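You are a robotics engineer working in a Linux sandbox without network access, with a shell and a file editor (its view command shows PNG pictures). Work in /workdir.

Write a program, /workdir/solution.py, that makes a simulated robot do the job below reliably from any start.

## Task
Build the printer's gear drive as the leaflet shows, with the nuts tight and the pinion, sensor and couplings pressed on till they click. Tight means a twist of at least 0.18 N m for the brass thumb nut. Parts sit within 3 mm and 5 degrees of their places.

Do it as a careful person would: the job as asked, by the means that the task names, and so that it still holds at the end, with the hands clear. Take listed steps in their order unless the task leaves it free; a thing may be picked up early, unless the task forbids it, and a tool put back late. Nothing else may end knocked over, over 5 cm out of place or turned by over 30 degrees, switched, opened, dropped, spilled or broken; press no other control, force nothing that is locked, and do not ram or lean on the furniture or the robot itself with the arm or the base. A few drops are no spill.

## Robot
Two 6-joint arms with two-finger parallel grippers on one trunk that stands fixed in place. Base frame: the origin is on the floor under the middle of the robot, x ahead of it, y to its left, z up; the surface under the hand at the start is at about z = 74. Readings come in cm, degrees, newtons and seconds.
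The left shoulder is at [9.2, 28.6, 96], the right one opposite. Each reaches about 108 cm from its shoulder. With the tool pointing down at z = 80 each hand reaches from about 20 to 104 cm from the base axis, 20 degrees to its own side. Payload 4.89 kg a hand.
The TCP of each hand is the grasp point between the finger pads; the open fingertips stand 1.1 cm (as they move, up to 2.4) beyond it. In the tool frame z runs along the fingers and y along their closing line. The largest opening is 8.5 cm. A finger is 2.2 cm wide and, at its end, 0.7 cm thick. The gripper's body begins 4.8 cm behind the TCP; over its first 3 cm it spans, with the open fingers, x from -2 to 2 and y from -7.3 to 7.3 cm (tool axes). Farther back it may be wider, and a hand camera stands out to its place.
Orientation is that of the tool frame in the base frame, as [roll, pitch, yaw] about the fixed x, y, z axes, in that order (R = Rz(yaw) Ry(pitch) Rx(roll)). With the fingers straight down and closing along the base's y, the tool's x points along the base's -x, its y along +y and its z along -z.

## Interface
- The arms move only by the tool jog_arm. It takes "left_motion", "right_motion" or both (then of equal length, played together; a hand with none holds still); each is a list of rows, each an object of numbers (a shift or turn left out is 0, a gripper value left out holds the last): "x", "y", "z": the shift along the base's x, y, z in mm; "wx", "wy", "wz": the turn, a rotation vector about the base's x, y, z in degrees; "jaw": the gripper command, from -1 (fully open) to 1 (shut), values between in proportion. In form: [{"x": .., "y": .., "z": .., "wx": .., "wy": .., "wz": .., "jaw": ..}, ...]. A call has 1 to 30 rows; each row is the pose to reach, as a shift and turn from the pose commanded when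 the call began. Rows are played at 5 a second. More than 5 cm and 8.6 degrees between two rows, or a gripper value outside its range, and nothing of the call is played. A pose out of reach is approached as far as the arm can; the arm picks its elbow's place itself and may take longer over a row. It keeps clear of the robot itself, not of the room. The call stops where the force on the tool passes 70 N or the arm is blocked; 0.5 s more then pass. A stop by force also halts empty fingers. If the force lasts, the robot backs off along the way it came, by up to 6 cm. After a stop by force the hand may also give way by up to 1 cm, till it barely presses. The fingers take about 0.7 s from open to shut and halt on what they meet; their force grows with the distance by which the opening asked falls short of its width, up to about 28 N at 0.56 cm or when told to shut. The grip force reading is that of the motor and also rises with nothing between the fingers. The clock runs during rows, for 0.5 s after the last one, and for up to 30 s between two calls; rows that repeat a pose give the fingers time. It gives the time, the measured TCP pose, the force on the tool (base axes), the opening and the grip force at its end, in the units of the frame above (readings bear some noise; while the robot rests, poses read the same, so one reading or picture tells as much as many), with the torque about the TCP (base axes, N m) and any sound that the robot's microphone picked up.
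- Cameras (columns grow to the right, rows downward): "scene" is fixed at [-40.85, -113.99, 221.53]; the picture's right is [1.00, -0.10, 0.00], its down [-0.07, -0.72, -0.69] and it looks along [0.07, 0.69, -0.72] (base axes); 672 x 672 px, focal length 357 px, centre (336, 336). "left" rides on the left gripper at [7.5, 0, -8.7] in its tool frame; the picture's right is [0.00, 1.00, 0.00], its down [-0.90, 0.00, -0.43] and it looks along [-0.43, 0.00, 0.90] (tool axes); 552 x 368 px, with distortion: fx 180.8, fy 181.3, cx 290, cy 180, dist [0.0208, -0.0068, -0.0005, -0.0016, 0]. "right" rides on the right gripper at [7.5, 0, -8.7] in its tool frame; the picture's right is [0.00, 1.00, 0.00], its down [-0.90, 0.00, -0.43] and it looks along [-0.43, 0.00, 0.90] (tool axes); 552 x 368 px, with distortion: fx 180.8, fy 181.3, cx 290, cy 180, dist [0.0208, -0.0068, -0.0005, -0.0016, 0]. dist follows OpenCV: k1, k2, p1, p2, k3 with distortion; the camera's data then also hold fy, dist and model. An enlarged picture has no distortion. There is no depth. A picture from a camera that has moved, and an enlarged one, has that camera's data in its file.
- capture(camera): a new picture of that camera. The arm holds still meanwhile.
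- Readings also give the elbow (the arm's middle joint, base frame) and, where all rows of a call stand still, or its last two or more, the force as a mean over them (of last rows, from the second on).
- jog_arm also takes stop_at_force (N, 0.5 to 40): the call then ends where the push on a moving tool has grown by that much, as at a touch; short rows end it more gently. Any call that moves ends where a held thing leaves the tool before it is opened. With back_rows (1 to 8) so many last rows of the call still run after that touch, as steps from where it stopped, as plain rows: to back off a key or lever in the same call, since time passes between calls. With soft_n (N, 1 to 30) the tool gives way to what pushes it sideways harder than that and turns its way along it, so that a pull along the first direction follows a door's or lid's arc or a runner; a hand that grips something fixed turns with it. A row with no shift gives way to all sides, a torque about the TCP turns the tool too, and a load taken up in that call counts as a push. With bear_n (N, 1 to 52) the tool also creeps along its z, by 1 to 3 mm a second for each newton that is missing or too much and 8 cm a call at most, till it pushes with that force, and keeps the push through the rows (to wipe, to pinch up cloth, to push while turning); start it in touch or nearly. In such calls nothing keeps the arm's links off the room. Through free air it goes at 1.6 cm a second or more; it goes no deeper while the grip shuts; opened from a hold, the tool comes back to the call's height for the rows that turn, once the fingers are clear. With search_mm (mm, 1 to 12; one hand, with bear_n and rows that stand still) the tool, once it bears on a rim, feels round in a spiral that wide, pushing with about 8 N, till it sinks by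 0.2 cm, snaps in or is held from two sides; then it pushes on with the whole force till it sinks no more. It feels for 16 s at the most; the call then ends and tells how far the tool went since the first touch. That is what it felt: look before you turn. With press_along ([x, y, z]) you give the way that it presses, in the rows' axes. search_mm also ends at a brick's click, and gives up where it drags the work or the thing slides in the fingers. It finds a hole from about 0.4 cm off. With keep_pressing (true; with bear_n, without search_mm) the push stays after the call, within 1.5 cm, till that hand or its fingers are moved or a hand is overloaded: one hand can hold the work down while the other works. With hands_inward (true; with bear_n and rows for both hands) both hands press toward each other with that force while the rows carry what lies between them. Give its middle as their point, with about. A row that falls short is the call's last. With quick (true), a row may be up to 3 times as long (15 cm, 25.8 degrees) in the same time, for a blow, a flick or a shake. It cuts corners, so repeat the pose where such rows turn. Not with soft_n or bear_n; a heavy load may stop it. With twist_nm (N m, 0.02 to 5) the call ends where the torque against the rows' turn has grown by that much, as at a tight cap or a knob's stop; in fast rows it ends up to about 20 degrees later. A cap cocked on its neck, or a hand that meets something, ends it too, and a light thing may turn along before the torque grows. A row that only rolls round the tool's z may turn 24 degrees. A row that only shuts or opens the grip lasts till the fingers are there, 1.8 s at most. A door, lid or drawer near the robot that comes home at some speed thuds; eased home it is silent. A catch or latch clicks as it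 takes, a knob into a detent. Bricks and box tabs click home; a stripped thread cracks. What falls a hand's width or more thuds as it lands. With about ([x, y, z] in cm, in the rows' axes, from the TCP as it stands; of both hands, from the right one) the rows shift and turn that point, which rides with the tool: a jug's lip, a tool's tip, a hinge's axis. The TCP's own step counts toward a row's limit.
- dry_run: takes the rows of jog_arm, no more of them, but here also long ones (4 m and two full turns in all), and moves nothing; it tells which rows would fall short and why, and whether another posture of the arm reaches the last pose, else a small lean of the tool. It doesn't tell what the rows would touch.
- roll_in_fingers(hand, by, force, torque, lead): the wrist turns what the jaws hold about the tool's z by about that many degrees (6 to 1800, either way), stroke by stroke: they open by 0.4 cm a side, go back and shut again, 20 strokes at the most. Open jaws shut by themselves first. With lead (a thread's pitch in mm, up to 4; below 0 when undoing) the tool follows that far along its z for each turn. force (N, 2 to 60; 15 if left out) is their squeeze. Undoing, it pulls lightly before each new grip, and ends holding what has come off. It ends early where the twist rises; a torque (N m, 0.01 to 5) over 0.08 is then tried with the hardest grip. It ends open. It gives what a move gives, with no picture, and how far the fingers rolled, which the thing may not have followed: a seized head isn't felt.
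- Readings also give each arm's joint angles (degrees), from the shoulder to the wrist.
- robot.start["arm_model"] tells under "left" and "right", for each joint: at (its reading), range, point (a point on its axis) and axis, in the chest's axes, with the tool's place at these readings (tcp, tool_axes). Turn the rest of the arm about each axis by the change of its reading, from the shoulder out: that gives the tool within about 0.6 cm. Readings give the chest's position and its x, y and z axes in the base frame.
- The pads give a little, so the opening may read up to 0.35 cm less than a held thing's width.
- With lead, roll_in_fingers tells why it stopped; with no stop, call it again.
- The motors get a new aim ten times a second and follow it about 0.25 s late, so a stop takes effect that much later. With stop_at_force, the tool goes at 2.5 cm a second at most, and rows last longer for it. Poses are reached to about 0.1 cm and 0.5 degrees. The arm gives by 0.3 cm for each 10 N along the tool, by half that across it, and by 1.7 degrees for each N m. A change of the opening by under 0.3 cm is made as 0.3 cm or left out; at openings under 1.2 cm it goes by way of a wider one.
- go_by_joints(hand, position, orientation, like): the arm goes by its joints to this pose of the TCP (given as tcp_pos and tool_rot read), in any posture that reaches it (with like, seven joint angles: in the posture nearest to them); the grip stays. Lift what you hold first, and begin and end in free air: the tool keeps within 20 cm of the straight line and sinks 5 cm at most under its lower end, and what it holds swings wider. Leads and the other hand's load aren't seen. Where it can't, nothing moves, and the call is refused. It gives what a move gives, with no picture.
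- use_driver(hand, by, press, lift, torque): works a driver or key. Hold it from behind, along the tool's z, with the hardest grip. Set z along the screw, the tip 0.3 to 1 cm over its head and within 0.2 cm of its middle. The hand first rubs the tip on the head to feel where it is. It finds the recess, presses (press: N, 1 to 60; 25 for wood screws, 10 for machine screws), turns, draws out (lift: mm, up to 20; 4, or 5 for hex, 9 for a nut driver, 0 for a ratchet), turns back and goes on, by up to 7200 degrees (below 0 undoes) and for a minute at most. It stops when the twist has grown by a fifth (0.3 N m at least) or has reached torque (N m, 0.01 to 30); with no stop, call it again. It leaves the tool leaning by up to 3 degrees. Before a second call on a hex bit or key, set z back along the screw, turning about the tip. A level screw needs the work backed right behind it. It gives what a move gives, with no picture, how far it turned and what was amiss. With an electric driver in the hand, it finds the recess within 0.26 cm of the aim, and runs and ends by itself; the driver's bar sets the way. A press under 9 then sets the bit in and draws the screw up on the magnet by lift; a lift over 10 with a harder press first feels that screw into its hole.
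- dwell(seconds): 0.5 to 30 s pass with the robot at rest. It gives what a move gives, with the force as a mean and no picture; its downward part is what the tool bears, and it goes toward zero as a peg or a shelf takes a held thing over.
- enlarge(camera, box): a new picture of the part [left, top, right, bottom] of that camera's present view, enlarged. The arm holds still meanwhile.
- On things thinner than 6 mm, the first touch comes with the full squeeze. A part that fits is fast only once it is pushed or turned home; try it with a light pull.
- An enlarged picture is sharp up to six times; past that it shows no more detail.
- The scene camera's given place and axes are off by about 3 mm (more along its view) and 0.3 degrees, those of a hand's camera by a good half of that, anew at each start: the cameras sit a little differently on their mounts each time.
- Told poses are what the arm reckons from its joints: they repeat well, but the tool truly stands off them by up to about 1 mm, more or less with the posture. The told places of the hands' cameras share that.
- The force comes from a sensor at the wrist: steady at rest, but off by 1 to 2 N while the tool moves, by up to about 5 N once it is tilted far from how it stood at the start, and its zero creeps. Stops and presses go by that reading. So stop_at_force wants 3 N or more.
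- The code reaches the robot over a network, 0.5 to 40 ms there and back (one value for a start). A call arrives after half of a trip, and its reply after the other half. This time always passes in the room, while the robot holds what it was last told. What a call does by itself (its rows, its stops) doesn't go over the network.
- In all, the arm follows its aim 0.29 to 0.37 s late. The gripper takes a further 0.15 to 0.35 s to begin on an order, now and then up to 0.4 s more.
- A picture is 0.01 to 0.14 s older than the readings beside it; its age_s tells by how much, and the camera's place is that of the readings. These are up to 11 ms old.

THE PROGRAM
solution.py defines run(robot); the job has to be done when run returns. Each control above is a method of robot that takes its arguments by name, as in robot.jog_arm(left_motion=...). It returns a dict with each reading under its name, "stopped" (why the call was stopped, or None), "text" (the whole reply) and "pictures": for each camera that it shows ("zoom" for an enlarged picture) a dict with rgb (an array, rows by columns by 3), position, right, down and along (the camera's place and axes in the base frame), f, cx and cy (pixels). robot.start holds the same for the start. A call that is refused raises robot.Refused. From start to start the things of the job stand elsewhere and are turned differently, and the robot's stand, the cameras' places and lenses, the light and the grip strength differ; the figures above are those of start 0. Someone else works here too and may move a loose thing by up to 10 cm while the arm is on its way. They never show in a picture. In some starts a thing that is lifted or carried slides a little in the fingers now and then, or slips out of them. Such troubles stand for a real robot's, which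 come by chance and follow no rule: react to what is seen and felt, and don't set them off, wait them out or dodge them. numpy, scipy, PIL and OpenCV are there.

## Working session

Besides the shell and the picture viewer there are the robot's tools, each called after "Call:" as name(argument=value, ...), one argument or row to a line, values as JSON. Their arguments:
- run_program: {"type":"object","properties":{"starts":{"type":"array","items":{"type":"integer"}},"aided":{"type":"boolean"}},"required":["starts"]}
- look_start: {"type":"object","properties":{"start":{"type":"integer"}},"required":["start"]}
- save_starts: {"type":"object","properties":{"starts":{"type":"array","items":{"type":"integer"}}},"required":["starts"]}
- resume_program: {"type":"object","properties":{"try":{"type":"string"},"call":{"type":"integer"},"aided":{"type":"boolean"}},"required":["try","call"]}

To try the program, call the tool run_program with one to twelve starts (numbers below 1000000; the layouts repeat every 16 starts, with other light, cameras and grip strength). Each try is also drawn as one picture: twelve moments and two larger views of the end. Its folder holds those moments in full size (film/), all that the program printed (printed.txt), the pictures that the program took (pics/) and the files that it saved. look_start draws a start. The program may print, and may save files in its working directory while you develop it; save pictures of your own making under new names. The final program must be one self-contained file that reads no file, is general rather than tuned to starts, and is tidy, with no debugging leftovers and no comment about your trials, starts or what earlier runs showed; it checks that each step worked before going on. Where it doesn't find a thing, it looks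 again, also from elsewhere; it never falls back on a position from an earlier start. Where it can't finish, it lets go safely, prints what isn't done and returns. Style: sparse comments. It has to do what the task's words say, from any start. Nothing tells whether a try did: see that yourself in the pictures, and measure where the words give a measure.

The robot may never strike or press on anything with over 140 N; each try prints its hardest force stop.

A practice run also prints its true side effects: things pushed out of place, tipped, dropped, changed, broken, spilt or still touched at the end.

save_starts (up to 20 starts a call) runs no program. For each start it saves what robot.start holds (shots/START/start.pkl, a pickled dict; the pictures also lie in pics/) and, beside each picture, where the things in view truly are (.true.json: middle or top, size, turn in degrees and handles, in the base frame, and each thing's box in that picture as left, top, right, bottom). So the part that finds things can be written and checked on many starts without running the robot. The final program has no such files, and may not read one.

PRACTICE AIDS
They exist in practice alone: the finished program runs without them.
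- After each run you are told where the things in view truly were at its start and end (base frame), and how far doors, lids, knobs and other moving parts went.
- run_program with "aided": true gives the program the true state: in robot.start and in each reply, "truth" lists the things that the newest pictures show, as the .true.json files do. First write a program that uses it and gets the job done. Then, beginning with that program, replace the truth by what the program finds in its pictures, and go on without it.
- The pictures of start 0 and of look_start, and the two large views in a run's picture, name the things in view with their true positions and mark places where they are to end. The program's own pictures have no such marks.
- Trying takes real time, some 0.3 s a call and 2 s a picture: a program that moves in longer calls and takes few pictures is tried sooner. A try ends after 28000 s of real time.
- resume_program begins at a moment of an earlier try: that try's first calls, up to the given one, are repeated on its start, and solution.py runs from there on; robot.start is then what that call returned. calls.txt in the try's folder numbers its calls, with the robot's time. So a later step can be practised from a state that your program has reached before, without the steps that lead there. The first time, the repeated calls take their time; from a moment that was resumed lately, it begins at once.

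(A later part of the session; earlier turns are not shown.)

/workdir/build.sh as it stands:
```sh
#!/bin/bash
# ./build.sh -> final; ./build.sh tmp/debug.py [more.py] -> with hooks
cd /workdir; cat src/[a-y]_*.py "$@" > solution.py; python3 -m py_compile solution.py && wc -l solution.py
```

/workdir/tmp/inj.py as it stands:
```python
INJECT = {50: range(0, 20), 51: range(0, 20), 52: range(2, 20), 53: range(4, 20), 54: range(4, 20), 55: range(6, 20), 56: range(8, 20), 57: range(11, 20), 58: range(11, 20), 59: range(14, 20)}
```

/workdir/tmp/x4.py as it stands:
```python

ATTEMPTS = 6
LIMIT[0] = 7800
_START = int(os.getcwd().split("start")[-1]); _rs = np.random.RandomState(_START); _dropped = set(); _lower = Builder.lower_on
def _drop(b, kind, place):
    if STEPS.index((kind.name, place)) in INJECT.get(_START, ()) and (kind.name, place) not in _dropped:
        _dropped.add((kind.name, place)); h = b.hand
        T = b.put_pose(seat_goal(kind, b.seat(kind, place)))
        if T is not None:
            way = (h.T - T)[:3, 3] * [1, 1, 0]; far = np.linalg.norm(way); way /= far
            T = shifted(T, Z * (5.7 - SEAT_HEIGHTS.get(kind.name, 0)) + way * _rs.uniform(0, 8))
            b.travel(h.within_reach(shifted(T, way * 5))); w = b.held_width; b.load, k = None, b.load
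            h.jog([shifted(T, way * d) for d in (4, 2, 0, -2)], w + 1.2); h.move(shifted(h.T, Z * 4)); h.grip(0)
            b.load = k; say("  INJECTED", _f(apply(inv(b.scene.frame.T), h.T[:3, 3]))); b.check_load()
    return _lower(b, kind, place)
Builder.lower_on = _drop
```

```bash
cd /workdir && cat src/e_scene.py
```

```text
FRAME_SEEN, SURE = 0.38, 0.66
UNDER_PLATE = Block(-6.8, 6.8, -12, 12, -0.95, -0.4)


def find_sheets(views, colour, z, half_x, half_y, turns, backed=False):
    """The likeliest poses of a rectangle of this colour with something else round it, from a map of the top."""
    cell = 0.5
    xs, ys = np.arange(35, 130, cell), np.arange(-75, 75, cell)
    points = np.stack(np.meshgrid(xs, ys, [z], indexing="ij"), -1)[:, :, 0]
    votes, count = np.zeros((2,) + points.shape[:2], np.float32)
    for view in views:
        value = view.mask(colour) - 1.0 * view.mask("wood") - 0.5 * (view.mask("board") & (colour != "board"))
        shown = ~view.paint(view.covers, 0.3)
        pixels = view.project(points).astype(np.float32)
        votes += cv2.remap((value * shown).astype(np.float32), pixels, None, cv2.INTER_LINEAR)
        count += cv2.remap(shown.astype(np.float32), pixels, None, cv2.INTER_LINEAR)
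    votes /= np.maximum(count, 1)
    steps = np.arange(-48, 49) * cell
    grid = np.stack(np.meshgrid(steps, steps, [0], indexing="ij"), -1)[:, :, 0]
    found = []
    for degrees in turns:
        x, y, _ = np.moveaxis(grid @ turn(Z, degrees), 2, 0)
        out = np.maximum(abs(x) - half_x, abs(y) - half_y)
        kernel = (np.clip(-2 * out / cell, -1, 1) * (out < 2) * ~(backed & (x > half_x))).astype(np.float32)
        worth = cv2.filter2D(votes, -1, kernel / abs(kernel).sum(), borderType=cv2.BORDER_CONSTANT)
        for _ in range(2):
            _, best, _, (j, i) = cv2.minMaxLoc(worth)
            found.append((best, pose(turn(Z, degrees), points[i, j])))
            cv2.circle(worth, (j, i), int(half_y / cell), -1, -1)
    found.sort(key=lambda f: -f[0])
    return [(worth, T) for i, (worth, T) in enumerate(found)
            if all(np.linalg.norm(T[:3, 3] - other[:3, 3]) > half_y for _, other in found[:i])][:2]


def fit_sheet(shapes, T, views, turns, rise=0.6):
    """The shape and turn that suit the pictures best, with the score."""
    views = [view for view in views if view.inside(view.project(apply(T, shapes[0].corners[:8])), 0).any()]
    leeway = (0.05, 0.05, 5, 1, 1, rise)
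    slab = fit(Body(Shape(shapes[0].solids[:1], gap=0.5), T), views, leeway, (0.8, 0.6, 0.4, 0.3, 0.2, 0.14))
    options = [fit(Body(shape, slab.T @ pose(turn(Z, degrees))), views, leeway, FINE[:3]) for shape in shapes for degrees in turns]
    return max(((edge_score(body, views, spread=0.1) if views else 0, body) for body in options), key=lambda o: o[0])


def at_height(body, z):
    return Body(body.shape, shifted(body.T, Z * (z - body.T[2, 3])))


def stencil(body, view, zoom):
    """The body's coloured outline as a small picture, its top face counting double, and that picture's corner."""
    outlines = [view.project(apply(body.T, solid.corners())) * zoom for solid in body.shape.coloured.solids]
    low = np.floor(np.concatenate(outlines).min(0))
    picture = np.zeros((np.concatenate(outlines).max(0) - low + 2).astype(int)[::-1], np.float32)
    shiny = body.shape.name == "sleeve"
    for pixels in outlines:
        cv2.fillConvexPoly(picture, cv2.convexHull(((pixels - low) * 16).astype(np.int32)), 0.5 if shiny else 1, shift=4)
    if shiny and body.axis @ unit(view.eye - body.middle) > 0.5:
        cv2.fillConvexPoly(picture, ((outlines[0][len(outlines[0]) // 2:] - low) * 16).astype(np.int32), 1.5, shift=4)
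    return picture, low


def overlap(body, view, evidence):
    """The share of the body's outline that has its colour, and how much of that colour it explains."""
    picture, low = stencil(body, view, 1.0)
    shown = cv2.warpAffine(evidence, np.c_[np.eye(2), -low], picture.shape[::-1]) * picture
    return np.maximum(shown, 0).sum() / picture.sum(), np.maximum(shown, 0.2 * shown).sum()


def shadowless(view, evidence, kind):
    """The evidence without what is too light, on the plate, for a dark part."""
    return np.where(view.plate & (evidence != 0) & (view.light > min(kind.shade[1], 0.4 * kind.shade[1] - 0.15)), np.float32(-1), evidence)


def polish(body, views, covers=(), floor=0.0, leeway=(20, 20, 20, 0.6, 0.6, 0.4), axes=np.eye(3), margin=0.02):
    """The best fit from starts round this pose, as a part with its score."""
    def tried(T, spreads):
        moved = fit(Body(body.shape, T), views, leeway, spreads, covers, axes, floor)
        return Part(moved, edge_score(moved, views, covers))

    best = max(tried(body.T, COARSE), tried(body.T, FINE), key=lambda part: part.score)
    tilt = 2 if body.shape.radius > 5 else 14
    for _ in range(3):
        if best.score > 0.85:
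            break
        pivot = apply(best.T, body.shape.centre)
        steps = [np.r_[np.radians(tilt) * axis @ best.T[:3, :3].T, 0, 0, 0] for axis in circle(6)]
        steps += [np.r_[0, 0, 0, way] for way in [*0.3 * circle(4), *np.outer((-0.5, 0.5, 1.0), unit(views[0].eye - pivot))]]
        other = max((tried(nudged(best.T, step, pivot), COARSE[2:]) for step in steps), key=lambda part: part.score)
        if other.score < best.score + margin:
            break
        best = other
    return best


def righted(body, direction):
    return Body(body.shape, nudged(body.T, np.r_[np.radians(rotvec(swing(direction, Z))), 0, 0, 0], body.middle))


def settle(part, views, covers, floor):
    """The part set square on its floor, if the pictures allow that."""
    R, up = part.T[:3, :3], part.T[2, :3]
    square = abs(up) < 0.14
    if not (square[2] or square[:2].all()):
        return part
    body = righted(part, R @ np.where(square, 0, up))
    drop = floor - body.corners()[:, 2].min()
    resting = abs(drop) < 0.4 and (abs(up[2]) > 0.9 or not any(getattr(solid, "teeth", False) for solid in part.shape.solids))
    body.T = shifted(body.T, Z * drop * resting)
    body = fit(body, views, (0.01, 0.01, 5, 0.3, 0.3, 0.002 if resting else 0.2), FINE, covers)
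    score = edge_score(body, views, covers)
    return Part(body, score) if score > part.score - 0.08 else part


class Part(Body):
    def __init__(self, body, score=1.0):
        super().__init__(body.shape, body.T)
        self.kind, self.score = body.shape, score

    def opaque(self):
        return Body(self.kind.coloured, self.T)


class Scene:
    """What is known to stand on the table."""

    def __init__(self):
        self.frame, self.leaflet = None, None
        self.boards, self.loose, self.mounted = [], [], []

    def find_frame(self, views):
        """Looks for the plate anywhere in the views; tells how well it was seen."""
        sheets = find_sheets(views, "grey", PLATE, 7.2, 12.5, range(-90, 90, 4))
        found = [fit_sheet([FRAME], T, views, (0, 180)) for worth, T in sheets if worth > 0.4]
        score, frame = max(found, key=lambda option: option[0], default=(0, None))
        return score, frame and at_height(frame, PLATE)

    def find_fixtures(self, views):
        sheets = find_sheets(views, "board", TABLE + 0.6, 12.5, 13.5, range(-90, 90, 4))
        self.boards = [at_height(fit_sheet(BOARDS, T, views, (0, 180), 0.1)[1], TABLE + 0.6) for worth, T in sheets if worth > 0.4]
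        worth, T = find_sheets(views, "grey", TABLE, 1.0, 21, range(-30, 31), backed=True)[0]
        if worth > 0.4:
            self.leaflet = Body(LEAFLET, T @ pose(turn(Y, LEAFLET_LEAN), -X))

    def fixtures(self):
        return [self.frame, Body(FEET, self.frame.T)] + self.boards + [self.leaflet] * bool(self.leaflet)

    def bodies(self, but=None):
        return [body for body in self.fixtures() + self.loose + self.mounted if body is not but]

    def floor(self, point):
        """The height of the table, board, plate or cover under this point."""
        heights = [TABLE]
        for body in self.boards + [self.frame] + [part for part in self.loose + self.mounted if part.kind.name == "cover"]:
            slab = body.shape.solids[0]
            x, y, z = apply(inv(body.T), point) - slab.middle
            if abs(x) < slab.half[0] + 0.1 and abs(y) < slab.half[1] + 0.1 and z > 0:
                heights.append(point[2] - z + slab.half[2])
        return max(heights)

    def bed(self, body):
        """The lowest floor that a body may touch."""
        return min(self.floor(body.middle + way * body.shape.radius) for way in circle(6))

    def floors(self, view, pixel, kind):
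        """The heights on which a part seen at this pixel may rest."""
        point = view.ground(pixel, TABLE + 1) + 1.5 * Z
        if (abs(apply(inv(self.frame.T), point))[:2] > (37, 58)).any():
            return []
        is_cover, covered = kind.name == "cover", any(part.kind.name == "cover" for part in self.mounted)
        heights = sorted({round(self.floor(point + way), 1) + 0.8 * is_cover for way in circle(4)})
        if FRAME.solids[0].distance(apply(inv(self.frame.T), view.ground([pixel], PLATE + 2)) * [1, 1, 0])[0] < 1.5 + 3 * is_cover:
            heights += [PLATE + z for z in ((1.4, 2.8, 4.3) if is_cover else (COVER_TOP,) if covered else (0, 0.9, 1.8, 2.7))]
        return heights

    def sunk(self, body):
        """Whether a part in this pose would be inside the plate or a fitted part."""
        points = apply(body.T, np.r_[body.shape.skin, [body.shape.centre]])
        return (UNDER_PLATE.distance(apply(inv(self.frame.T), points)).min() < 0
                or any(part.distance(points).min() < -0.38 for part in self.mounted))

    def classify(self, view):
        view.classify([(board, BOARD_TONE) for board in self.boards] + [(self.frame, PLATE_TONE)] * bool(self.frame))
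        view.plate = view.paint([self.frame] * bool(self.frame))

    def covers(self, view, body):
        """The bodies that may hide some of this one."""
        ray = unit(view.eye - body.middle)
        others = [self.frame] + [part.opaque() for part in self.loose + self.mounted if part is not body]
        return [other for other in others if np.linalg.norm(np.cross(other.middle - body.middle, ray)) < other.shape.radius + body.shape.radius]

    def evidence(self, view, colour, on_cover=True):
        """1 where the colour shows and nothing known explains it, -1 where it doesn't show, 0 where that is open."""
        parts, grey = self.loose + self.mounted, colour == "grey"
        solid = [part.opaque() for part in parts]
        alike = [part for part in parts if part.kind.colour == colour]
        shows, other = view.mask(colour), view.paint(view.covers + [self.leaflet] * bool(self.leaflet), 0.2)
        value = np.where(shows, 1.0, -1.0).astype(np.float32)
        value[view.paint(solid + [self.frame] * grey) & ~shows] = 0
        value[other | view.paint((solid if on_cover else parts) + [self.frame] if grey else alike, 0.2)] = 0
        if grey:
            pins = Body(Shape(FRAME.solids[1:]), self.frame.T)
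            bare = view.plate & shows & ~other & ~view.paint(solid + [pins], 0.15)
            value[bare] = np.where(view.light[bare] < -0.2, 1, -0.15)
        known = [part.opaque() for part in self.loose] + [part for part in self.mounted if part.kind.count > 1]
        value[view.changed & shows & ~view.paint(view.covers + known, 0.2)] = 1
        return value

    def guesses(self, view, evidence, blob, kind, floor, most):
        """The poses of a part on this floor whose outlines suit a patch of colour best."""
        pixel, middle = np.argwhere(blob).mean(0)[::-1], kind.coloured.middle
        radius = kind.coloured.radius * view.scale(view.ground(pixel, floor + 1))
        if not 0.25 < blob.sum() / radius ** 2 < 14:
            return []
        zoom = min(1.0, 14 / radius)
        reach = int(zoom * (2 * radius + 0.5 * np.sqrt(blob.sum())))
        origin = np.round(pixel * zoom) - reach
        patch = cv2.warpAffine(evidence, np.c_[np.eye(2) * zoom, -origin], (2 * reach, 2 * reach))
        found = []
        for family in kind.attitudes:
            height = floor - (kind.corners @ family[0][2]).min() + middle @ family[0][2]
            tries = []
            for R in family:
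                picture, low = stencil(Body(kind, pose(R, view.ground(pixel, height) - R @ middle)), view, zoom)
                if max(picture.shape) < 2 * reach:
                    _, gain, _, at = cv2.minMaxLoc(cv2.matchTemplate(patch, picture, cv2.TM_CCORR))
                    T = pose(R, view.ground(pixel + (origin + at - low) / zoom, height) - R @ middle)
                    tries.append((gain * kind.odds(R), T))
            tries.sort(key=lambda t: -t[0])
            found += tries[:4 if kind.name == "cover" else 2]
            found += [(gain, T) for gain, T in tries if T[:2, 2] @ tries[0][1][:2, 2] < 0][:most > 5]
        order = sorted(range(len(found)), key=lambda i: -found[i][0])[:most]
        return [Body(kind, T) for i, (gain, T) in enumerate(found) if gain > 0 and (i in order or T[2, 2] > 0.999 or abs(T[2, 2]) < 0.01)]

    def merit(self, part, view, evidence):
        fill, gain = overlap(part, view, evidence)
        return max(gain, 1.0) * part.score ** 3 * part.kind.odds(part.T[:3, :3]) * (fill > 0.3 or 0.1) * (0.05 if self.sunk(part) else 1)

    def candidates(self, view, evidence, blob, kind, thorough):
        """Poses of a part that may explain a patch of colour, the best first."""
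        found = []
        for floor in self.floors(view, np.argwhere(blob).mean(0)[::-1], kind):
            for body in self.guesses(view, evidence, blob, kind, floor, 30 if thorough else 5):
                covers = self.covers(view, body)
                body = fit(body, [view], (12, 12, 12, 0.5, 0.5, 0.3), COARSE[1:-2], covers, floor=self.bed(body))
                found.append(Part(body, edge_score(body, [view], covers, 0.05)))
        found.sort(key=lambda part: -self.merit(part, view, evidence))
        if thorough:
            found = [part for i, part in enumerate(found) if all(angle(part.axis, other.axis) > 20 for other in found[:i])]
            found = [polish(part, [view], self.covers(view, part), self.bed(part)) for part in found[:4]]
        return sorted(found[:4], key=lambda part: -self.merit(part, view, evidence))

    def identify(self, view, evidence, blob, kinds, sought):
        """The part that best explains a patch of colour, or None."""
        def best_of(parts):
            parts = [part for part in parts if part.score > part.kind.least_score and overlap(part, view, maps[part.kind])[0] > 0.3]
            return max(parts, key=lambda part: self.merit(part, view, maps[part.kind]) * (1 + (self.missing(part.kind) > 0)), default=None)

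        shade = np.median(view.light[blob])
        maps = {kind: shadowless(view, evidence, kind) for kind in kinds
                if kind.shade[0] - 0.4 * (kind is sought) < shade < kind.shade[1] + 0.4 * (kind is sought)}
        best = best_of(part for kind in maps for part in self.candidates(view, maps[kind], blob, kind, False))
        if sought in maps and self.missing(sought) > 0 and not (best and best.score > SURE):
            best = best_of(self.candidates(view, maps[sought], blob, sought, True) + [best] * bool(best))
        return None if best is None or self.sunk(best) else best

    def scan(self, view, sought=None):
        """Checks the known loose parts in a picture, and looks in it for others, hardest for the kind sought."""
        self.classify(view)
        hidden = view.paint(view.covers, 0.3)
        for part in list(self.loose):
            pixels = view.project(apply(part.T, part.kind.coloured.corners))
            if view.inside(pixels).all() and not hidden[tuple(pixels.astype(int).T[::-1])].any():
                covers = self.covers(view, part)
                moved = fit(part, [view], (4, 4, 4, 0.3, 0.3, 0.2), FINE[:3], covers)
                score = edge_score(moved, [view], covers, 0.05)
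                if score < 0.8 * part.score:
                    self.loose.remove(part)
                elif score > part.score:
                    part.T, part.score = moved.T, score
        scale = view.scale(view.ground(view.size / 2, TABLE + 1))
        wanted = [kind for kind in KINDS.values() if sum(part.kind is kind for part in self.mounted) < kind.count]
        for colour in sorted({kind.colour for kind in wanted}, key=lambda colour: (colour == "grey", colour)):
            tried = np.zeros(view.labels.shape, bool)
            for _ in range(12):
                evidence = self.evidence(view, colour, bool(sought) and sought.colour == colour)
                smooth = cv2.GaussianBlur(((evidence > 0) & ~tried).astype(np.float32), (0, 0), 0.2 * scale)
                _, blobs, stats, _ = cv2.connectedComponentsWithStats((smooth > 0.5).astype(np.uint8))
                areas = stats[:, cv2.CC_STAT_AREA] / scale ** 2
                areas[0] = areas[areas > 90] = 0
                if areas.max() < 0.6:
                    break
                blob = blobs == areas.argmax()
                part = self.identify(view, evidence, blob, [kind for kind in wanted if kind.colour == colour], sought)
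                self.loose += [part] * bool(part)
                tried |= view.paint([part], 0.2) if part and (view.paint([part]) & blob).any() else blob
        view.blurs.clear()

    def examine(self, part, views):
        """The part as these close pictures show it, or None if it isn't there."""
        def merit(found):
            upended = len(views) == 1 and found.axis[2] * part.axis[2] < -0.9 and not kind.reversible
            return self.merit(found, view, evidence) * (0.15 if upended else 1)

        def best_shifted(body, ways):
            options = [fit(Body(kind, shifted(body.T, way)), views, (12, 12, 12, 0.5, 0.5, 0.3), COARSE[:6], covers, floor=floor) for way in ways]
            return max((Part(option, edge_score(option, views, covers, 0.07)) for option in options), key=merit)

        kind, view = part.kind, views[-1]
        self.loose = [other for other in self.loose if other is not part]
        self.scan(view)
        core = part.opaque()
        twins = [other for other in self.loose if other.kind.colour == kind.colour
                 and min(core.distance(other.middle[None])[0], other.distance(core.middle[None])[0]) < 0.5 + 2 * (kind.name == "cover")]
        self.loose = [other for other in self.loose if other not in twins]
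        covers, evidence = self.covers(view, part), shadowless(view, self.evidence(view, kind.colour), kind)
        starts = [other for other in twins if other.kind is kind] + [part]
        floor = min(self.bed(start) for start in starts)
        if abs(part.axis[2]) > 0.95 and kind.name in ("pinion", "coupling", "nut", "sensor"):
            starts.append(Body(kind, part.T @ kind.flip))
        best = max((polish(start, views, covers, floor) for start in starts), key=merit)
        if best.score < SURE:
            blob = view.paint([core], 0.4) & (evidence > 0)
            starts = [best, best_shifted(righted(part, part.axis), [0 * Z, *0.5 * circle(6), *circle(12)])]
            starts += self.candidates(view, evidence, blob, kind, True) if blob.any() else []
            depths = [way * unit(one.eye - best.middle) for one in views for way in (-1.4, -0.7, 0, 0.7, 1.4)]
            best = max([best] + [polish(best_shifted(start, depths), views, covers, floor) for start in starts], key=merit)
        best = settle(best, views, covers, self.floor(best.middle))
        least = min(edge_score(best, [one], covers) for one in views)
        coloured = overlap(best, view, view.mask(kind.colour).astype(np.float32))[0] > 0.25
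        fitted = any(other.kind is kind and np.linalg.norm(other.middle - best.middle) < 1 for other in self.mounted)
        there = least > max(kind.least_score if coloured else SURE, 0.7 * best.score) and not fitted
        self.loose += [best] if there else twins
        return best if there else None

    def shows(self, part, view):
        covers = self.covers(view, part)[1:]
        return edge_score(fit(part, [view], (1, 1, 1, 0.03, 0.03, 0.1), FINE, covers), [view], covers)

    def sketch(self, view, covers):
        """The edges of the frame and of the parts on it that show in a view, as one body. The cover is clear."""
        opaque = [self.frame] + [part.opaque() for part in self.mounted]
        edges = np.concatenate([np.c_[body.edges(view.eye, opaque[:i] + opaque[i + 1:] + list(covers))]
                                for i, body in enumerate([self.frame] + self.mounted)])
        edges = edges[view.inside(view.project(edges[:, :3]), -20)]
        return Body(Shape([], [edges[::1 + len(edges) // 1200]]), np.eye(4)) if len(edges) else None

    def track_frame(self, view, covers=()):
        """Follows a small shift of the frame; tells how well the picture shows it."""
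        def tried(T, spreads):
            moved = fit(Body(drawn.shape, T), [view], (0.01, 0.01, 1, 0.4, 0.4, 0.005), spreads)
            return Part(moved, edge_score(moved, [view]))

        drawn = self.sketch(view, covers)
        if not drawn:
            return 0
        best = max(tried(drawn.T, COARSE[1:]), tried(drawn.T, FINE), key=lambda found: found.score)
        for way in (0.9, 0.5, 0.25) * int(best.score < 0.5 or np.linalg.norm(best.middle - drawn.middle) > 0.1):
            starts = [nudged(best.T, np.r_[0, 0, 0.03 * way * (-1) ** i, way * side], best.middle) for i, side in enumerate(circle(8))]
            other = max((tried(T, COARSE[1:]) for T in starts), key=lambda found: found.score)
            best = other if other.score > best.score + 0.01 else best
        if best.score > FRAME_SEEN:
            self.move_frame(Body(FRAME, best.T @ self.frame.T))
        return best.score

    def move_frame(self, frame):
        change = frame.T @ inv(self.frame.T)
        self.frame = frame
        for part in self.mounted:
            part.T = change @ part.T

    def missing(self, kind):
        return kind.count - sum(part.kind is kind for part in self.loose + self.mounted)
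```

```bash
cd /workdir && cat src/f_plan.py src/d_hand.py
```

```text
JAW_GAP = 1.0
STEEPEST = 62


@functools.cache
def grasps(kind):
    """Tool poses in the part's frame whose pads lie well on it, with the widths held and the costs."""
    solids = [Rod(s.r - 0.14, s.z0, s.z1) if kind.round and s.teeth else s for s in kind.coloured.solids if not kind.round or s.sharp]
    origin = kind.coloured.middle * [1, 1, 0] * (not kind.round)
    skin = np.concatenate([s.surface(0.07) for s in solids]) - origin
    leans = [0, 7, 13, 20, 30, 38, 45, 52, 60] + [75, 90, 105, 120, 135, 150] * (kind.name != "cover")
    leans = {sign * lean for lean in leans + [180 - lean for lean in leans] * kind.reversible for sign in (1, -1)}
    found = []
    for spin, lean in itertools.product([0] if kind.round else [90, 270] if kind.name == "cover" else [0, 90], sorted(leans - {-180})):
        R = turn(Z, spin) @ turn(Y, lean) @ DOWN
        x, y, z, height = np.c_[skin @ R, skin[:, 2]][skin @ R[:, 1] > 0.2].T
        for aside in np.arange(-3.6, 3.7, 0.3):
            under, best = abs(x - aside) < 1.22, {}
            if not under.any():
                continue
            px, py, pz, ph = x[under] - aside, y[under], z[under], height[under]
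            for tip in np.arange(pz.min() + 0.4, min(pz.min() + 3.3, pz.max() + 0.3), 0.1 if abs(R[2, 2]) > 0.9 else 0.15):
                half = py[pz < tip + 0.14].max()
                touch = (py > half - 0.008) & (pz < tip - 0.05 - 0.1 * abs(R[2, 0])) & (abs(px) < 0.95)
                held, key = np.ptp(ph[touch]) if touch.any() else 0, round(half, 1)
                crest = not kind.round or any(abs(s.r - half) < 0.02 for s in solids)
                if crest and held > max(0.25, best.get(key, 0) + 0.03) and best.get(key, 0) < 1.3:
                    best[key] = held
                    cost = 1.5 * max(0, 1.1 - held) + 0.9 * abs(px[touch].mean()) + 0.5 * half
                    found.append((pose(R, origin + R @ [aside, 0, tip - tip_reach(2 * half)]), round(2 * half, 1), cost))
    return [np.array(column) for column in zip(*found, *face_grasps(solids) if kind.round else ())]


def face_grasps(solids):
    """Grips along a round part's axis: on a wheel's faces, or from end to end."""
    for tip in {round(s.r - depth, 1) for s in solids for depth in (0.6, 1.0)}:
        held = sorted((s for s in solids if s.r > tip - 0.3), key=lambda s: s.z0)
        width, depth = held[-1].z1 - held[0].z0, min(held[0].r, held[-1].r) - tip
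        if depth > 0.5 and width > 0.7 and max(s.r for s in held) - tip < 3.3:
            for side, aside in itertools.product((90, -90), (-0.6, 0, 0.6)):
                T = pose(turn(Y, side) @ DOWN @ turn(Z, 90), Z * (held[0].z0 + width / 2))
                yield T @ pose(p=(aside, 0, -tip - tip_reach(width))), round(width, 1), 3.5 - depth + abs(aside)


@functools.cache
def hull(width):
    """Points on the gripper as it shuts on this width, with the room that each needs."""
    fingers = [s.surface(0.37) for s in finger_blocks(width + JAW_GAP)] + [s.corners() for s in finger_blocks(width)[::2]]
    rest = [s.surface(1.2) for s in link_blocks(width + JAW_GAP) + PALM]
    return np.concatenate(fingers + rest), np.repeat([0, 0.5], [sum(map(len, fingers)), sum(map(len, rest))])


def spread_out(poses, points):
    return (points @ poses[:, :3, :3].transpose(0, 2, 1) + poses[:, None, :3, 3]).reshape(-1, 3)


def tilt(poses):
    return angle(poses[..., :3, 2], -Z)


class Obstacles:
    def __init__(self, bodies):
        self.boxes = [(body, body.corners().min(0), body.corners().max(0)) for body in bodies]

    def distance(self, points, reach=2.5):
        gaps = np.full(len(points), reach)
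        least, most = points.min(0) - reach, points.max(0) + reach
        for body, low, high in self.boxes:
            if (low < most).all() and (high > least).all():
                near = np.flatnonzero(((points > low - reach) & (points < high + reach)).all(1))
                if len(near):
                    gaps[near] = np.minimum(gaps[near], body.distance(points[near]) - 0.8 * (body.shape is LEAFLET))
        return gaps

    def gap(self, points, reach=2.5):
        return np.minimum(self.distance(points, reach), points[:, 2] - TABLE)

    def clearance(self, hand, poses, width, load=None):
        """The least room round the gripper, the wrist and a load (points in the tool's frame) at each pose."""
        points, room = hull(round(width, 1))
        gaps = [self.gap(spread_out(poses, points)).reshape(len(poses), -1) - room,
                self.gap(hand.posture(poses)[3].reshape(-1, 3), 10.0).reshape(len(poses), -1) - 6.5]
        if load is not None:
            gaps.append(self.distance(spread_out(poses, load)).reshape(len(poses), -1))
        return np.concatenate(gaps, axis=1).min(1)

    def crowding(self, hand, T, width, load=None, wanted=0.3, way=np.zeros(3)):
        """The cost of the lack of room at a pose and a little way off it."""
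        gap = self.clearance(hand, np.array([T, shifted(T, way)][:1 + way.any()]), width, load).min()
        return np.inf if gap < 0.06 else 3 * max(0, wanted - gap)


def cheapest(bounds, extra, tries=300):
    """The index and cost of the least bounds[i] + extra(i), where extra is dear and never negative."""
    best = None, np.inf
    for i in np.argsort(bounds):
        if not bounds[i] < best[1] - 0.05 or tries < 0:
            break
        more = extra(i)
        if more is not None:
            best, tries = min(best, (i, bounds[i] + more), key=lambda option: option[1]), tries - 1
    return best


Goal = namedtuple("Goal", "name poses costs")
Plan = namedtuple("Plan", "cost hand T rel width goal")


def seat_goal(kind, seat):
    poses = (seat @ kind.spins[:, None] @ kind.ends).reshape(-1, 4, 4)
    return Goal("seat", poses, np.zeros(len(poses)))


def table_goal(name, part, obstacles, penalty=0.0, lift=0.0):
    """Poses on free table in front of the robot, to "stand" a part in or to "lay" it in."""
    kind, lean = part.shape, angle(part.axis, Z)
    spots = np.array(list(itertools.product((58, 62, 66), range(-15, 16, 5), [TABLE + lift])))
    room = obstacles.distance(spots + Z, 10.0) - min(kind.radius, 5)
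    costs = np.linalg.norm(spots - part.middle, axis=1) / 80 + abs(spots[:, 1]) / 25 + np.maximum(0, 6 - room) / 2
    chosen = np.argsort(costs)[:4]
    laid = 90 if not kind.round else max(45, lean - 95) if lean > 110 else lean if lean > 40 else 90
    turns = [turn(Y, degrees) for degrees in ([0] if name == "stand" else (45, 60, 90, 125) if kind.name in GEARS else [laid])]
    rests = np.concatenate([(SPINS[:, None] @ pose(R, -Z * (kind.corners @ R[2]).min()) @ kind.ends).reshape(-1, 4, 4) for R in turns])
    poses = np.concatenate([pose(p=spot) @ rests for spot in spots[chosen]])
    lying = (1 + poses[:, 0, 2]) / 2 + 2 * (kind.name in GEARS) * (0.7 - poses[:, 2, 2] ** (1 + kind.reversible))
    return Goal(name, poses, penalty + np.repeat(costs[chosen], len(rests)) + lying * (name == "lay"))


def slope_cost(slopes, goal, slack=0):
    steepest, cost = (21, (slopes / 10) ** 2) if goal.name == "seat" else (STEEPEST, slopes / 60)
    return np.where(slopes < steepest + slack, cost, np.inf)


def put_pose(hand, kind, rel, width, goal, obstacles, slack=0, staying=False):
    """The best tool pose, and its cost, for setting a part held at rel down at this goal."""
    poses = goal.poses @ inv(rel)
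    costs = goal.costs + slope_cost(tilt(poses), goal, slack) + hand.strain(poses, slack)
    costs = costs + staying * (turned(poses, hand.T) / 30 + np.linalg.norm((poses - hand.T)[:, :2, 3], axis=1) / 3)
    load = None if goal.name == "seat" else apply(rel, 1.1 * kind.skin)
    i, cost = cheapest(costs, lambda i: obstacles.crowding(hand, poses[i], width, load, 0.25, 2.7 * Z), 24)
    return None if i is None else poses[i], cost


def plan_grasp(hands, active, part, goals, obstacles, staying=False, jitter=0.0):
    """The best way to take a part so that it can be put at one of the goals."""
    kind = part.kind
    holds, widths, costs = grasps(kind)
    poses = ((part.T @ kind.spins)[:, None] @ holds).reshape(-1, 4, 4)
    which = np.tile(np.arange(len(holds)), len(kind.spins))
    poses, which = poses[tilt(poses) < STEEPEST], which[tilt(poses) < STEEPEST]
    half = widths[which] / 2
    tips = np.stack([np.stack([np.full_like(half, x), side * (half + out), tip_reach(2 * half)], -1)
                     for x in (-1.1, 1.1) for side in (-1, 1) for out in (0, JAW_GAP / 2 + 0.7)], 1)
    room = obstacles.gap(spread_out(poses, tips), 0.5).reshape(-1, 8).min(1)
    poses, which, room = poses[room > 0.06], which[room > 0.06], room[room > 0.06]
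    tight = 3 * np.maximum(0, 0.3 - room)
    base = costs[which] + tilt(poses) / 60 + tight + jitter * np.random.random(len(poses))
    best = Plan(np.inf, *[None] * 5)
    for goal, hand in itertools.product(goals, hands):
        least = np.min([slope_cost(tilt(T @ holds), goal) for T in goal.poses[:len(kind.ends)]], axis=0) + goal.costs.min()

        @functools.cache
        def onward(b):
            return put_pose(hand, kind, inv(holds[b]), widths[b], goal, obstacles)[1] - least[b]

        def extra(i):
            if bounds[i] + onward(which[i]) < best.cost:
                return onward(which[i]) + obstacles.crowding(hand, poses[i], widths[which[i]], way=-2.2 * poses[i, :3, 2]) - tight[i]

        bounds = base + least[which] + hand.strain(poses) + (0.5 + staying) * (hand is not active)
        bounds += (hand is active) * turned(poses, hand.T) / (40 if staying else 400)
        bounds[hand.posture(backed(poses, 4.5))[0] < 13] = np.inf
        i, cost = cheapest(np.where(bounds < best.cost, bounds, np.inf), extra, 600)
        if cost < best.cost:
            best = Plan(cost, hand, poses[i], inv(holds[which[i]]), widths[which[i]], goal)
    return best if best.hand else None


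def viewpoint(hand, point, distance, obstacles, yaws=range(-120, 121, 15), slants=(0, 10, 20, 30), like=None):
    """A tool pose whose camera looks down on the point, and its cost."""
    out = unit((point - hand.shoulder) * [1, 1, 0])
    poses, costs = [], []
    for lean, yaw, slant in itertools.product((0, 12, 24, 36), yaws, slants):
        R = turn(np.cross(out, Z), lean) @ turn(Z, yaw) @ DOWN
        ray = R @ turn(Y, -slant) @ Z
        poses.append(pose(R, point - ray * distance - R @ MOUNT[:3, 3]))
        costs.append(angle(ray, -Z) / 20 + lean / 100)
    poses = np.array(poses)
    costs = costs + hand.strain(poses) + turned(poses, hand.T if like is None else like) / 200
    i, cost = cheapest(costs, lambda i: obstacles.crowding(hand, poses[i], 3.0, wanted=1.8))
    return None if i is None else poses[i], cost


def hindrance(hand, part, width, obstacles, way):
    """How much the gripper and a part that moves with it would rub on other things along these shifts."""
    steps = np.concatenate([np.linspace(a, b, int(np.linalg.norm(b - a) / 0.3) + 2)[1:] for a, b in zip([0 * Z] + way, way)])
    poses = np.array([shifted(hand.T, step) for step in steps])
    room = obstacles.clearance(hand, poses, width, apply(inv(hand.T) @ part.T, part.kind.skin))
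    return np.maximum(0.1 - room, 0).sum() + 0.004 * len(steps)


def way_out(hand, part, width, obstacles):
    """The shifts that take a part that was just gripped clear of what is round it and over it."""
    if hindrance(hand, part, width, obstacles, [4 * Z]) < 0.2:
        return [4 * Z]
    ways = [[4 * way] for way in [Z, -hand.T[:3, 2], part.axis, -part.axis, *unit(Z + circle(8))] if way[2] > 0.3]
    ways += [[slide + 0.15 * Z, slide + 4 * Z] for far in (0.8, 2, 3.5) for slide in far * circle(12)]
    return min(ways, key=lambda way: hindrance(hand, part, width, obstacles, way))


def way_to_open(hand, part, obstacles):
    """The slide that takes a part to where the fingers have more room."""
    def cost(slide):
        room = obstacles.distance(part.middle + slide + 0.5 * Z + circle(12) * (part.kind.radius + 0.5), 0.5)
        return hindrance(hand, part, 0, obstacles, [0.15 * Z, slide + 0.15 * Z]) - 3 * room.mean() + 0.5 * np.random.random()

    return min(3 * circle(24), key=cost)


def route(hand, goal, width, obstacles, load=None):
    """The stops of a low, clear way from the tool's pose to the goal."""
    start, best = hand.T, (-np.inf, None)
    points = np.concatenate([hull(round(width, 1))[0]] + ([] if load is None else [load]))
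    far = np.linalg.norm((start - goal)[:2, 3]) > 6
    floors = [TABLE + 4.6 - (points @ T[2, :3]).min() if far else max(start[2, 3], goal[2, 3]) for T in (start, goal)]
    wanted = min(1.2, obstacles.clearance(hand, np.array([start, goal]), width, load).min() - 0.05) if not far else 1.2
    for rise, back in sorted(itertools.product((0, 1, 2, 3.5, 5, 7, 10, 15, 22), (0, 8, 20)), key=sum):
        up, over = (hand.within_reach(shifted(T, Z * max(0, floor + rise - T[2, 3]))) for T, floor in zip((start, goal), floors))
        stops = [up] + [shifted(T, -X * back) for T in (up, over) if back] + [over]
        poses = np.array([T for a, b in zip(stops, stops[1:]) for T in hand.between(a, b, 1.2)])
        bend, lean = hand.posture(poses)[:2]
        gap = obstacles.clearance(hand, poses, width, load).min() - 5 * ((bend.min() < 12) | (abs(lean).max() > 68))
        if gap > best[0]:
            best = gap, stops + [goal]
        if gap >= wanted:
            break
    stops = best[1]
    return [T for T, before in zip(stops, [start] + stops) if abs(T - before).max() > 0.01] or [goal]


DOWN = np.diag([-1.0, 1.0, -1.0])
MOUNT = pose(turn(Y, -25.45) @ turn(Z, 90), (7.5, 0, -8.7))


def tip_reach(width):
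    """How far the fingertips stand beyond the TCP: they swing out on their links as they shut."""
    return 1.1 + 0.935 * (np.sqrt(5.715 ** 2 - (width / 2 - 0.49) ** 2) - 4.3)


def finger_blocks(width):
    tip, w = tip_reach(width), width / 2
    return [block for s in (-1, 1) for block in (Block(-1.1, 1.1, s * w, s * (w + 0.7), tip - 3.8, tip),
                                                 Block(-0.8, 0.8, s * (w + 0.7), s * (w + 1.35), tip - 3.8, tip - 0.6))]


def link_blocks(width):
    tip, w = tip_reach(width), width / 2
    return [block for s in (-1, 1) for block in (Block(-1.4, 1.4, s * w, s * (w + 3.0), tip - 5.6, tip - 3.8),
                                                 Block(-1.9, 1.9, s * min(w, 1.5), s * (6.2 + 0.26 * w), -7.8, tip - 5.6))]


PALM = [Block(-2, 2, -4.3, 4.3, -8.5, -4.8), Rod(3.9, -19, -8.3), Block(-5.8, -3.7, -1.8, 1.8, -11.4, -7.4),
        Block(3.7, 9.6, -2.2, 2.2, -11.8, -7.6)]


class Hand:
    def __init__(self, robot, side):
        self.robot, self.side = robot, side
        self.sign = 1 if side == "left" else -1
        model = robot.start["arm_model"][side]
        used = [i for i, axis in enumerate(model["axis"]) if any(axis)]
        points, axes = np.array(model["point"])[used], unit(np.array(model["axis"])[used])
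        self.shoulder = points[0] + robot.start["chest position"]
        self.upper, self.fore = (np.linalg.norm(np.cross(points[i + 1] - points[i], axes[1])) for i in (1, 2))
        self.aside = (points[4] - points[0]) @ axes[1]
        self.neck = abs((points[5] - points[4]) @ axes[4])
        self.length = abs((model["tcp"] - points[4]) @ axes[5])
        self.mount, self.offset, self.clicked = MOUNT, np.zeros(3), False
        self.note(robot.start)

    def note(self, reply):
        def get(name):
            return np.array(reply[f"{self.side}_{name}"])

        self.T = pose(Rotation.from_euler("xyz", get("tool_rot"), degrees=True).as_matrix(), get("tcp_pos") + self.offset)
        self.width = float(get("width"))
        self.clicked |= bool(re.search("heard:.*(snap|click)", reply["text"]))
        return reply

    def posture(self, T):
        """For tool poses: the elbow's bend, the wrist's side lean and roll, and the middles of the wrist's housings."""
        x, z = T[..., :3, 0], T[..., :3, 2]
        wrist = T[..., :3, 3] - self.length * z - self.shoulder
        heading = np.arctan2(wrist[..., 1], wrist[..., 0]) - np.arcsin(self.aside / np.hypot(wrist[..., 0], wrist[..., 1]))
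        across = np.stack([-np.sin(heading), np.cos(heading), 0 * heading], -1)
        neck = unit(np.cross(z, across))
        knuckle = wrist - self.neck * neck
        span = dot(knuckle, knuckle) - self.aside ** 2
        bend = np.arccos(np.clip((span - self.upper ** 2 - self.fore ** 2) / (2 * self.upper * self.fore), -1, 1))
        roll = np.arctan2(-dot(x, np.cross(z, neck)), -dot(x, neck))
        housings = np.stack([wrist, knuckle, knuckle - self.aside * across], -2) + self.shoulder
        return np.degrees(bend), 90 - angle(z, across), np.degrees(roll), housings

    def strain(self, T, slack=0):
        """0 for an easy pose, more toward the arm's limits, infinite past them."""
        bend, lean, roll, _ = self.posture(T)
        fine = (bend > 22 - slack) & (bend < 140) & (abs(lean) < 58 + slack) & (abs(roll) < 165 + slack) & (self.sign * T[..., 1, 3] > -26)
        return np.where(fine, np.maximum(0, 40 - bend) / 18 + (roll / 180) ** 2, np.inf)

    def within_reach(self, T):
        while self.posture(T)[0] < 16:
            T = shifted(T, 0.3 * unit((self.shoulder - T[:3, 3]) * [1, 1, 0]))
        return T

    def between(self, start, end, step):
        """Poses along the straight way, with the wrist rolling within its range."""
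        way, sweep = end[:3, 3] - start[:3, 3], rotvec(swing(start[:3, 2], end[:3, 2]))
        first, last = self.posture(np.array([start, end]))[2]

        def at(share):
            T = pose(turn(sweep, share) @ start[:3, :3], start[:3, 3] + share * way)
            return T @ pose(turn(Z, first + share * (last - first) - self.posture(T)[2]))

        n = max(1, int(np.ceil(np.linalg.norm(way) / step)))
        while True:
            poses = [at(share) for share in np.linspace(0, 1, n + 1)]
            most = turned(np.array(poses[1:]), np.array(poses[:-1])).max()
            if most < 8:
                return poses[1:]
            n = int(np.ceil(n * most / 7.8))

    def jog(self, poses, width=None, **options):
        jaw = {} if width is None else {"jaw": float(np.clip(1 - width / 4.27, -1, 1))}
        rows = []
        for T in poses:
            change = np.r_[10 * (T[:3, 3] - self.T[:3, 3]), rotvec(T[:3, :3] @ self.T[:3, :3].T)]
            rows.append(dict(zip(("x", "y", "z", "wx", "wy", "wz"), change.round(3).tolist()), **jaw))
        return self.note(self.robot.jog_arm(**{self.side + "_motion": rows}, **options))

    def move(self, *stops, width=None, step=4.0, **options):
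        """Goes straight from pose to pose; false if something stopped it."""
        poses = [T for start, end in zip((self.T,) + stops, stops) for T in self.between(start, end, step) + [end]]
        while poses:
            n = sum(1 for _ in itertools.takewhile(lambda T: turned(T, self.T) < 165, poses[:30]))
            if self.jog(poses[:n], width, **options)["stopped"] or not self.at(poses[n - 1]):
                return False
            poses = poses[n:]
        return True

    def at(self, T):
        return np.linalg.norm((T - self.T)[:3, 3]) < 0.6 and turned(T, self.T) < 3

    def grip(self, width):
        self.jog([self.T] * 2, width)

    def press(self, forces):
        """Bears down harder and harder, till a click is heard."""
        for force in forces:
            if not self.clicked:
                self.jog([self.T] * 5, bear_n=force, press_along=[0, 0, -1])

    def look(self, point, span):
        """An enlarged picture that shows about span cm round the point."""
        d = apply(inv(self.T @ self.mount), point)
        lens = self.robot.start["pictures"][self.side]
        size = np.array(lens["rgb"].shape[1::-1])
        depth = max(d[2], 1.0)
        half = np.clip(lens["f"] * span / depth * np.linalg.norm(d) / depth / size[1], 1 / 6, 1) * size / 2
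        middle = np.clip(d[:2] / depth * lens["f"] + [lens["cx"], lens["cy"]], half, size - half)
        reply = self.robot.enlarge(camera=self.side, box=np.r_[middle - half, middle + half].round().astype(int).tolist())
        if f"{self.side}_tcp_pos" in reply:
            self.note(reply)
        gripper = Body(Shape(finger_blocks(self.width) + link_blocks(self.width) + PALM[:1]), self.T)
        return View(reply["pictures"]["zoom"], self.T @ self.mount, [gripper])
```

```bash
cd /workdir && sed -i 's/^INJECT = .*/INJECT = {62: range(0, 20), 63: range(8, 20), 64: range(11, 20), 65: range(11, 20), 66: range(0, 14)}/' tmp/inj.py && ./build.sh tmp/debug.py tmp/x4.py tmp/inj.py && rm -rf tmp/src_019 && cp -r src tmp/src_019 && cat tmp/lg.sh
```

```text
1756 solution.py
#!/bin/bash
# compact log
sed -e 's/the force on the tool changed by as much as was asked/FORCE/; s/; tcp now lies on the row.s line, as far along as the tool got//; s/; tcp is now the measured one//; s/it sank and bears again, or is held from two sides/SANK/; s/the \(left\|right\) tool went since the first touch:/went/; s/stopped in row [0-9]* (\(left\|right\) hand)://; s/ cpu [0-9.]*$//; s/ [0-9]*r\]/]/; s/  */ /g; s/jog_arm //; s/{.bear_n.: 6, .search_mm.: 4}/SEARCH/' /workdir/runs/$1/log.txt
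```

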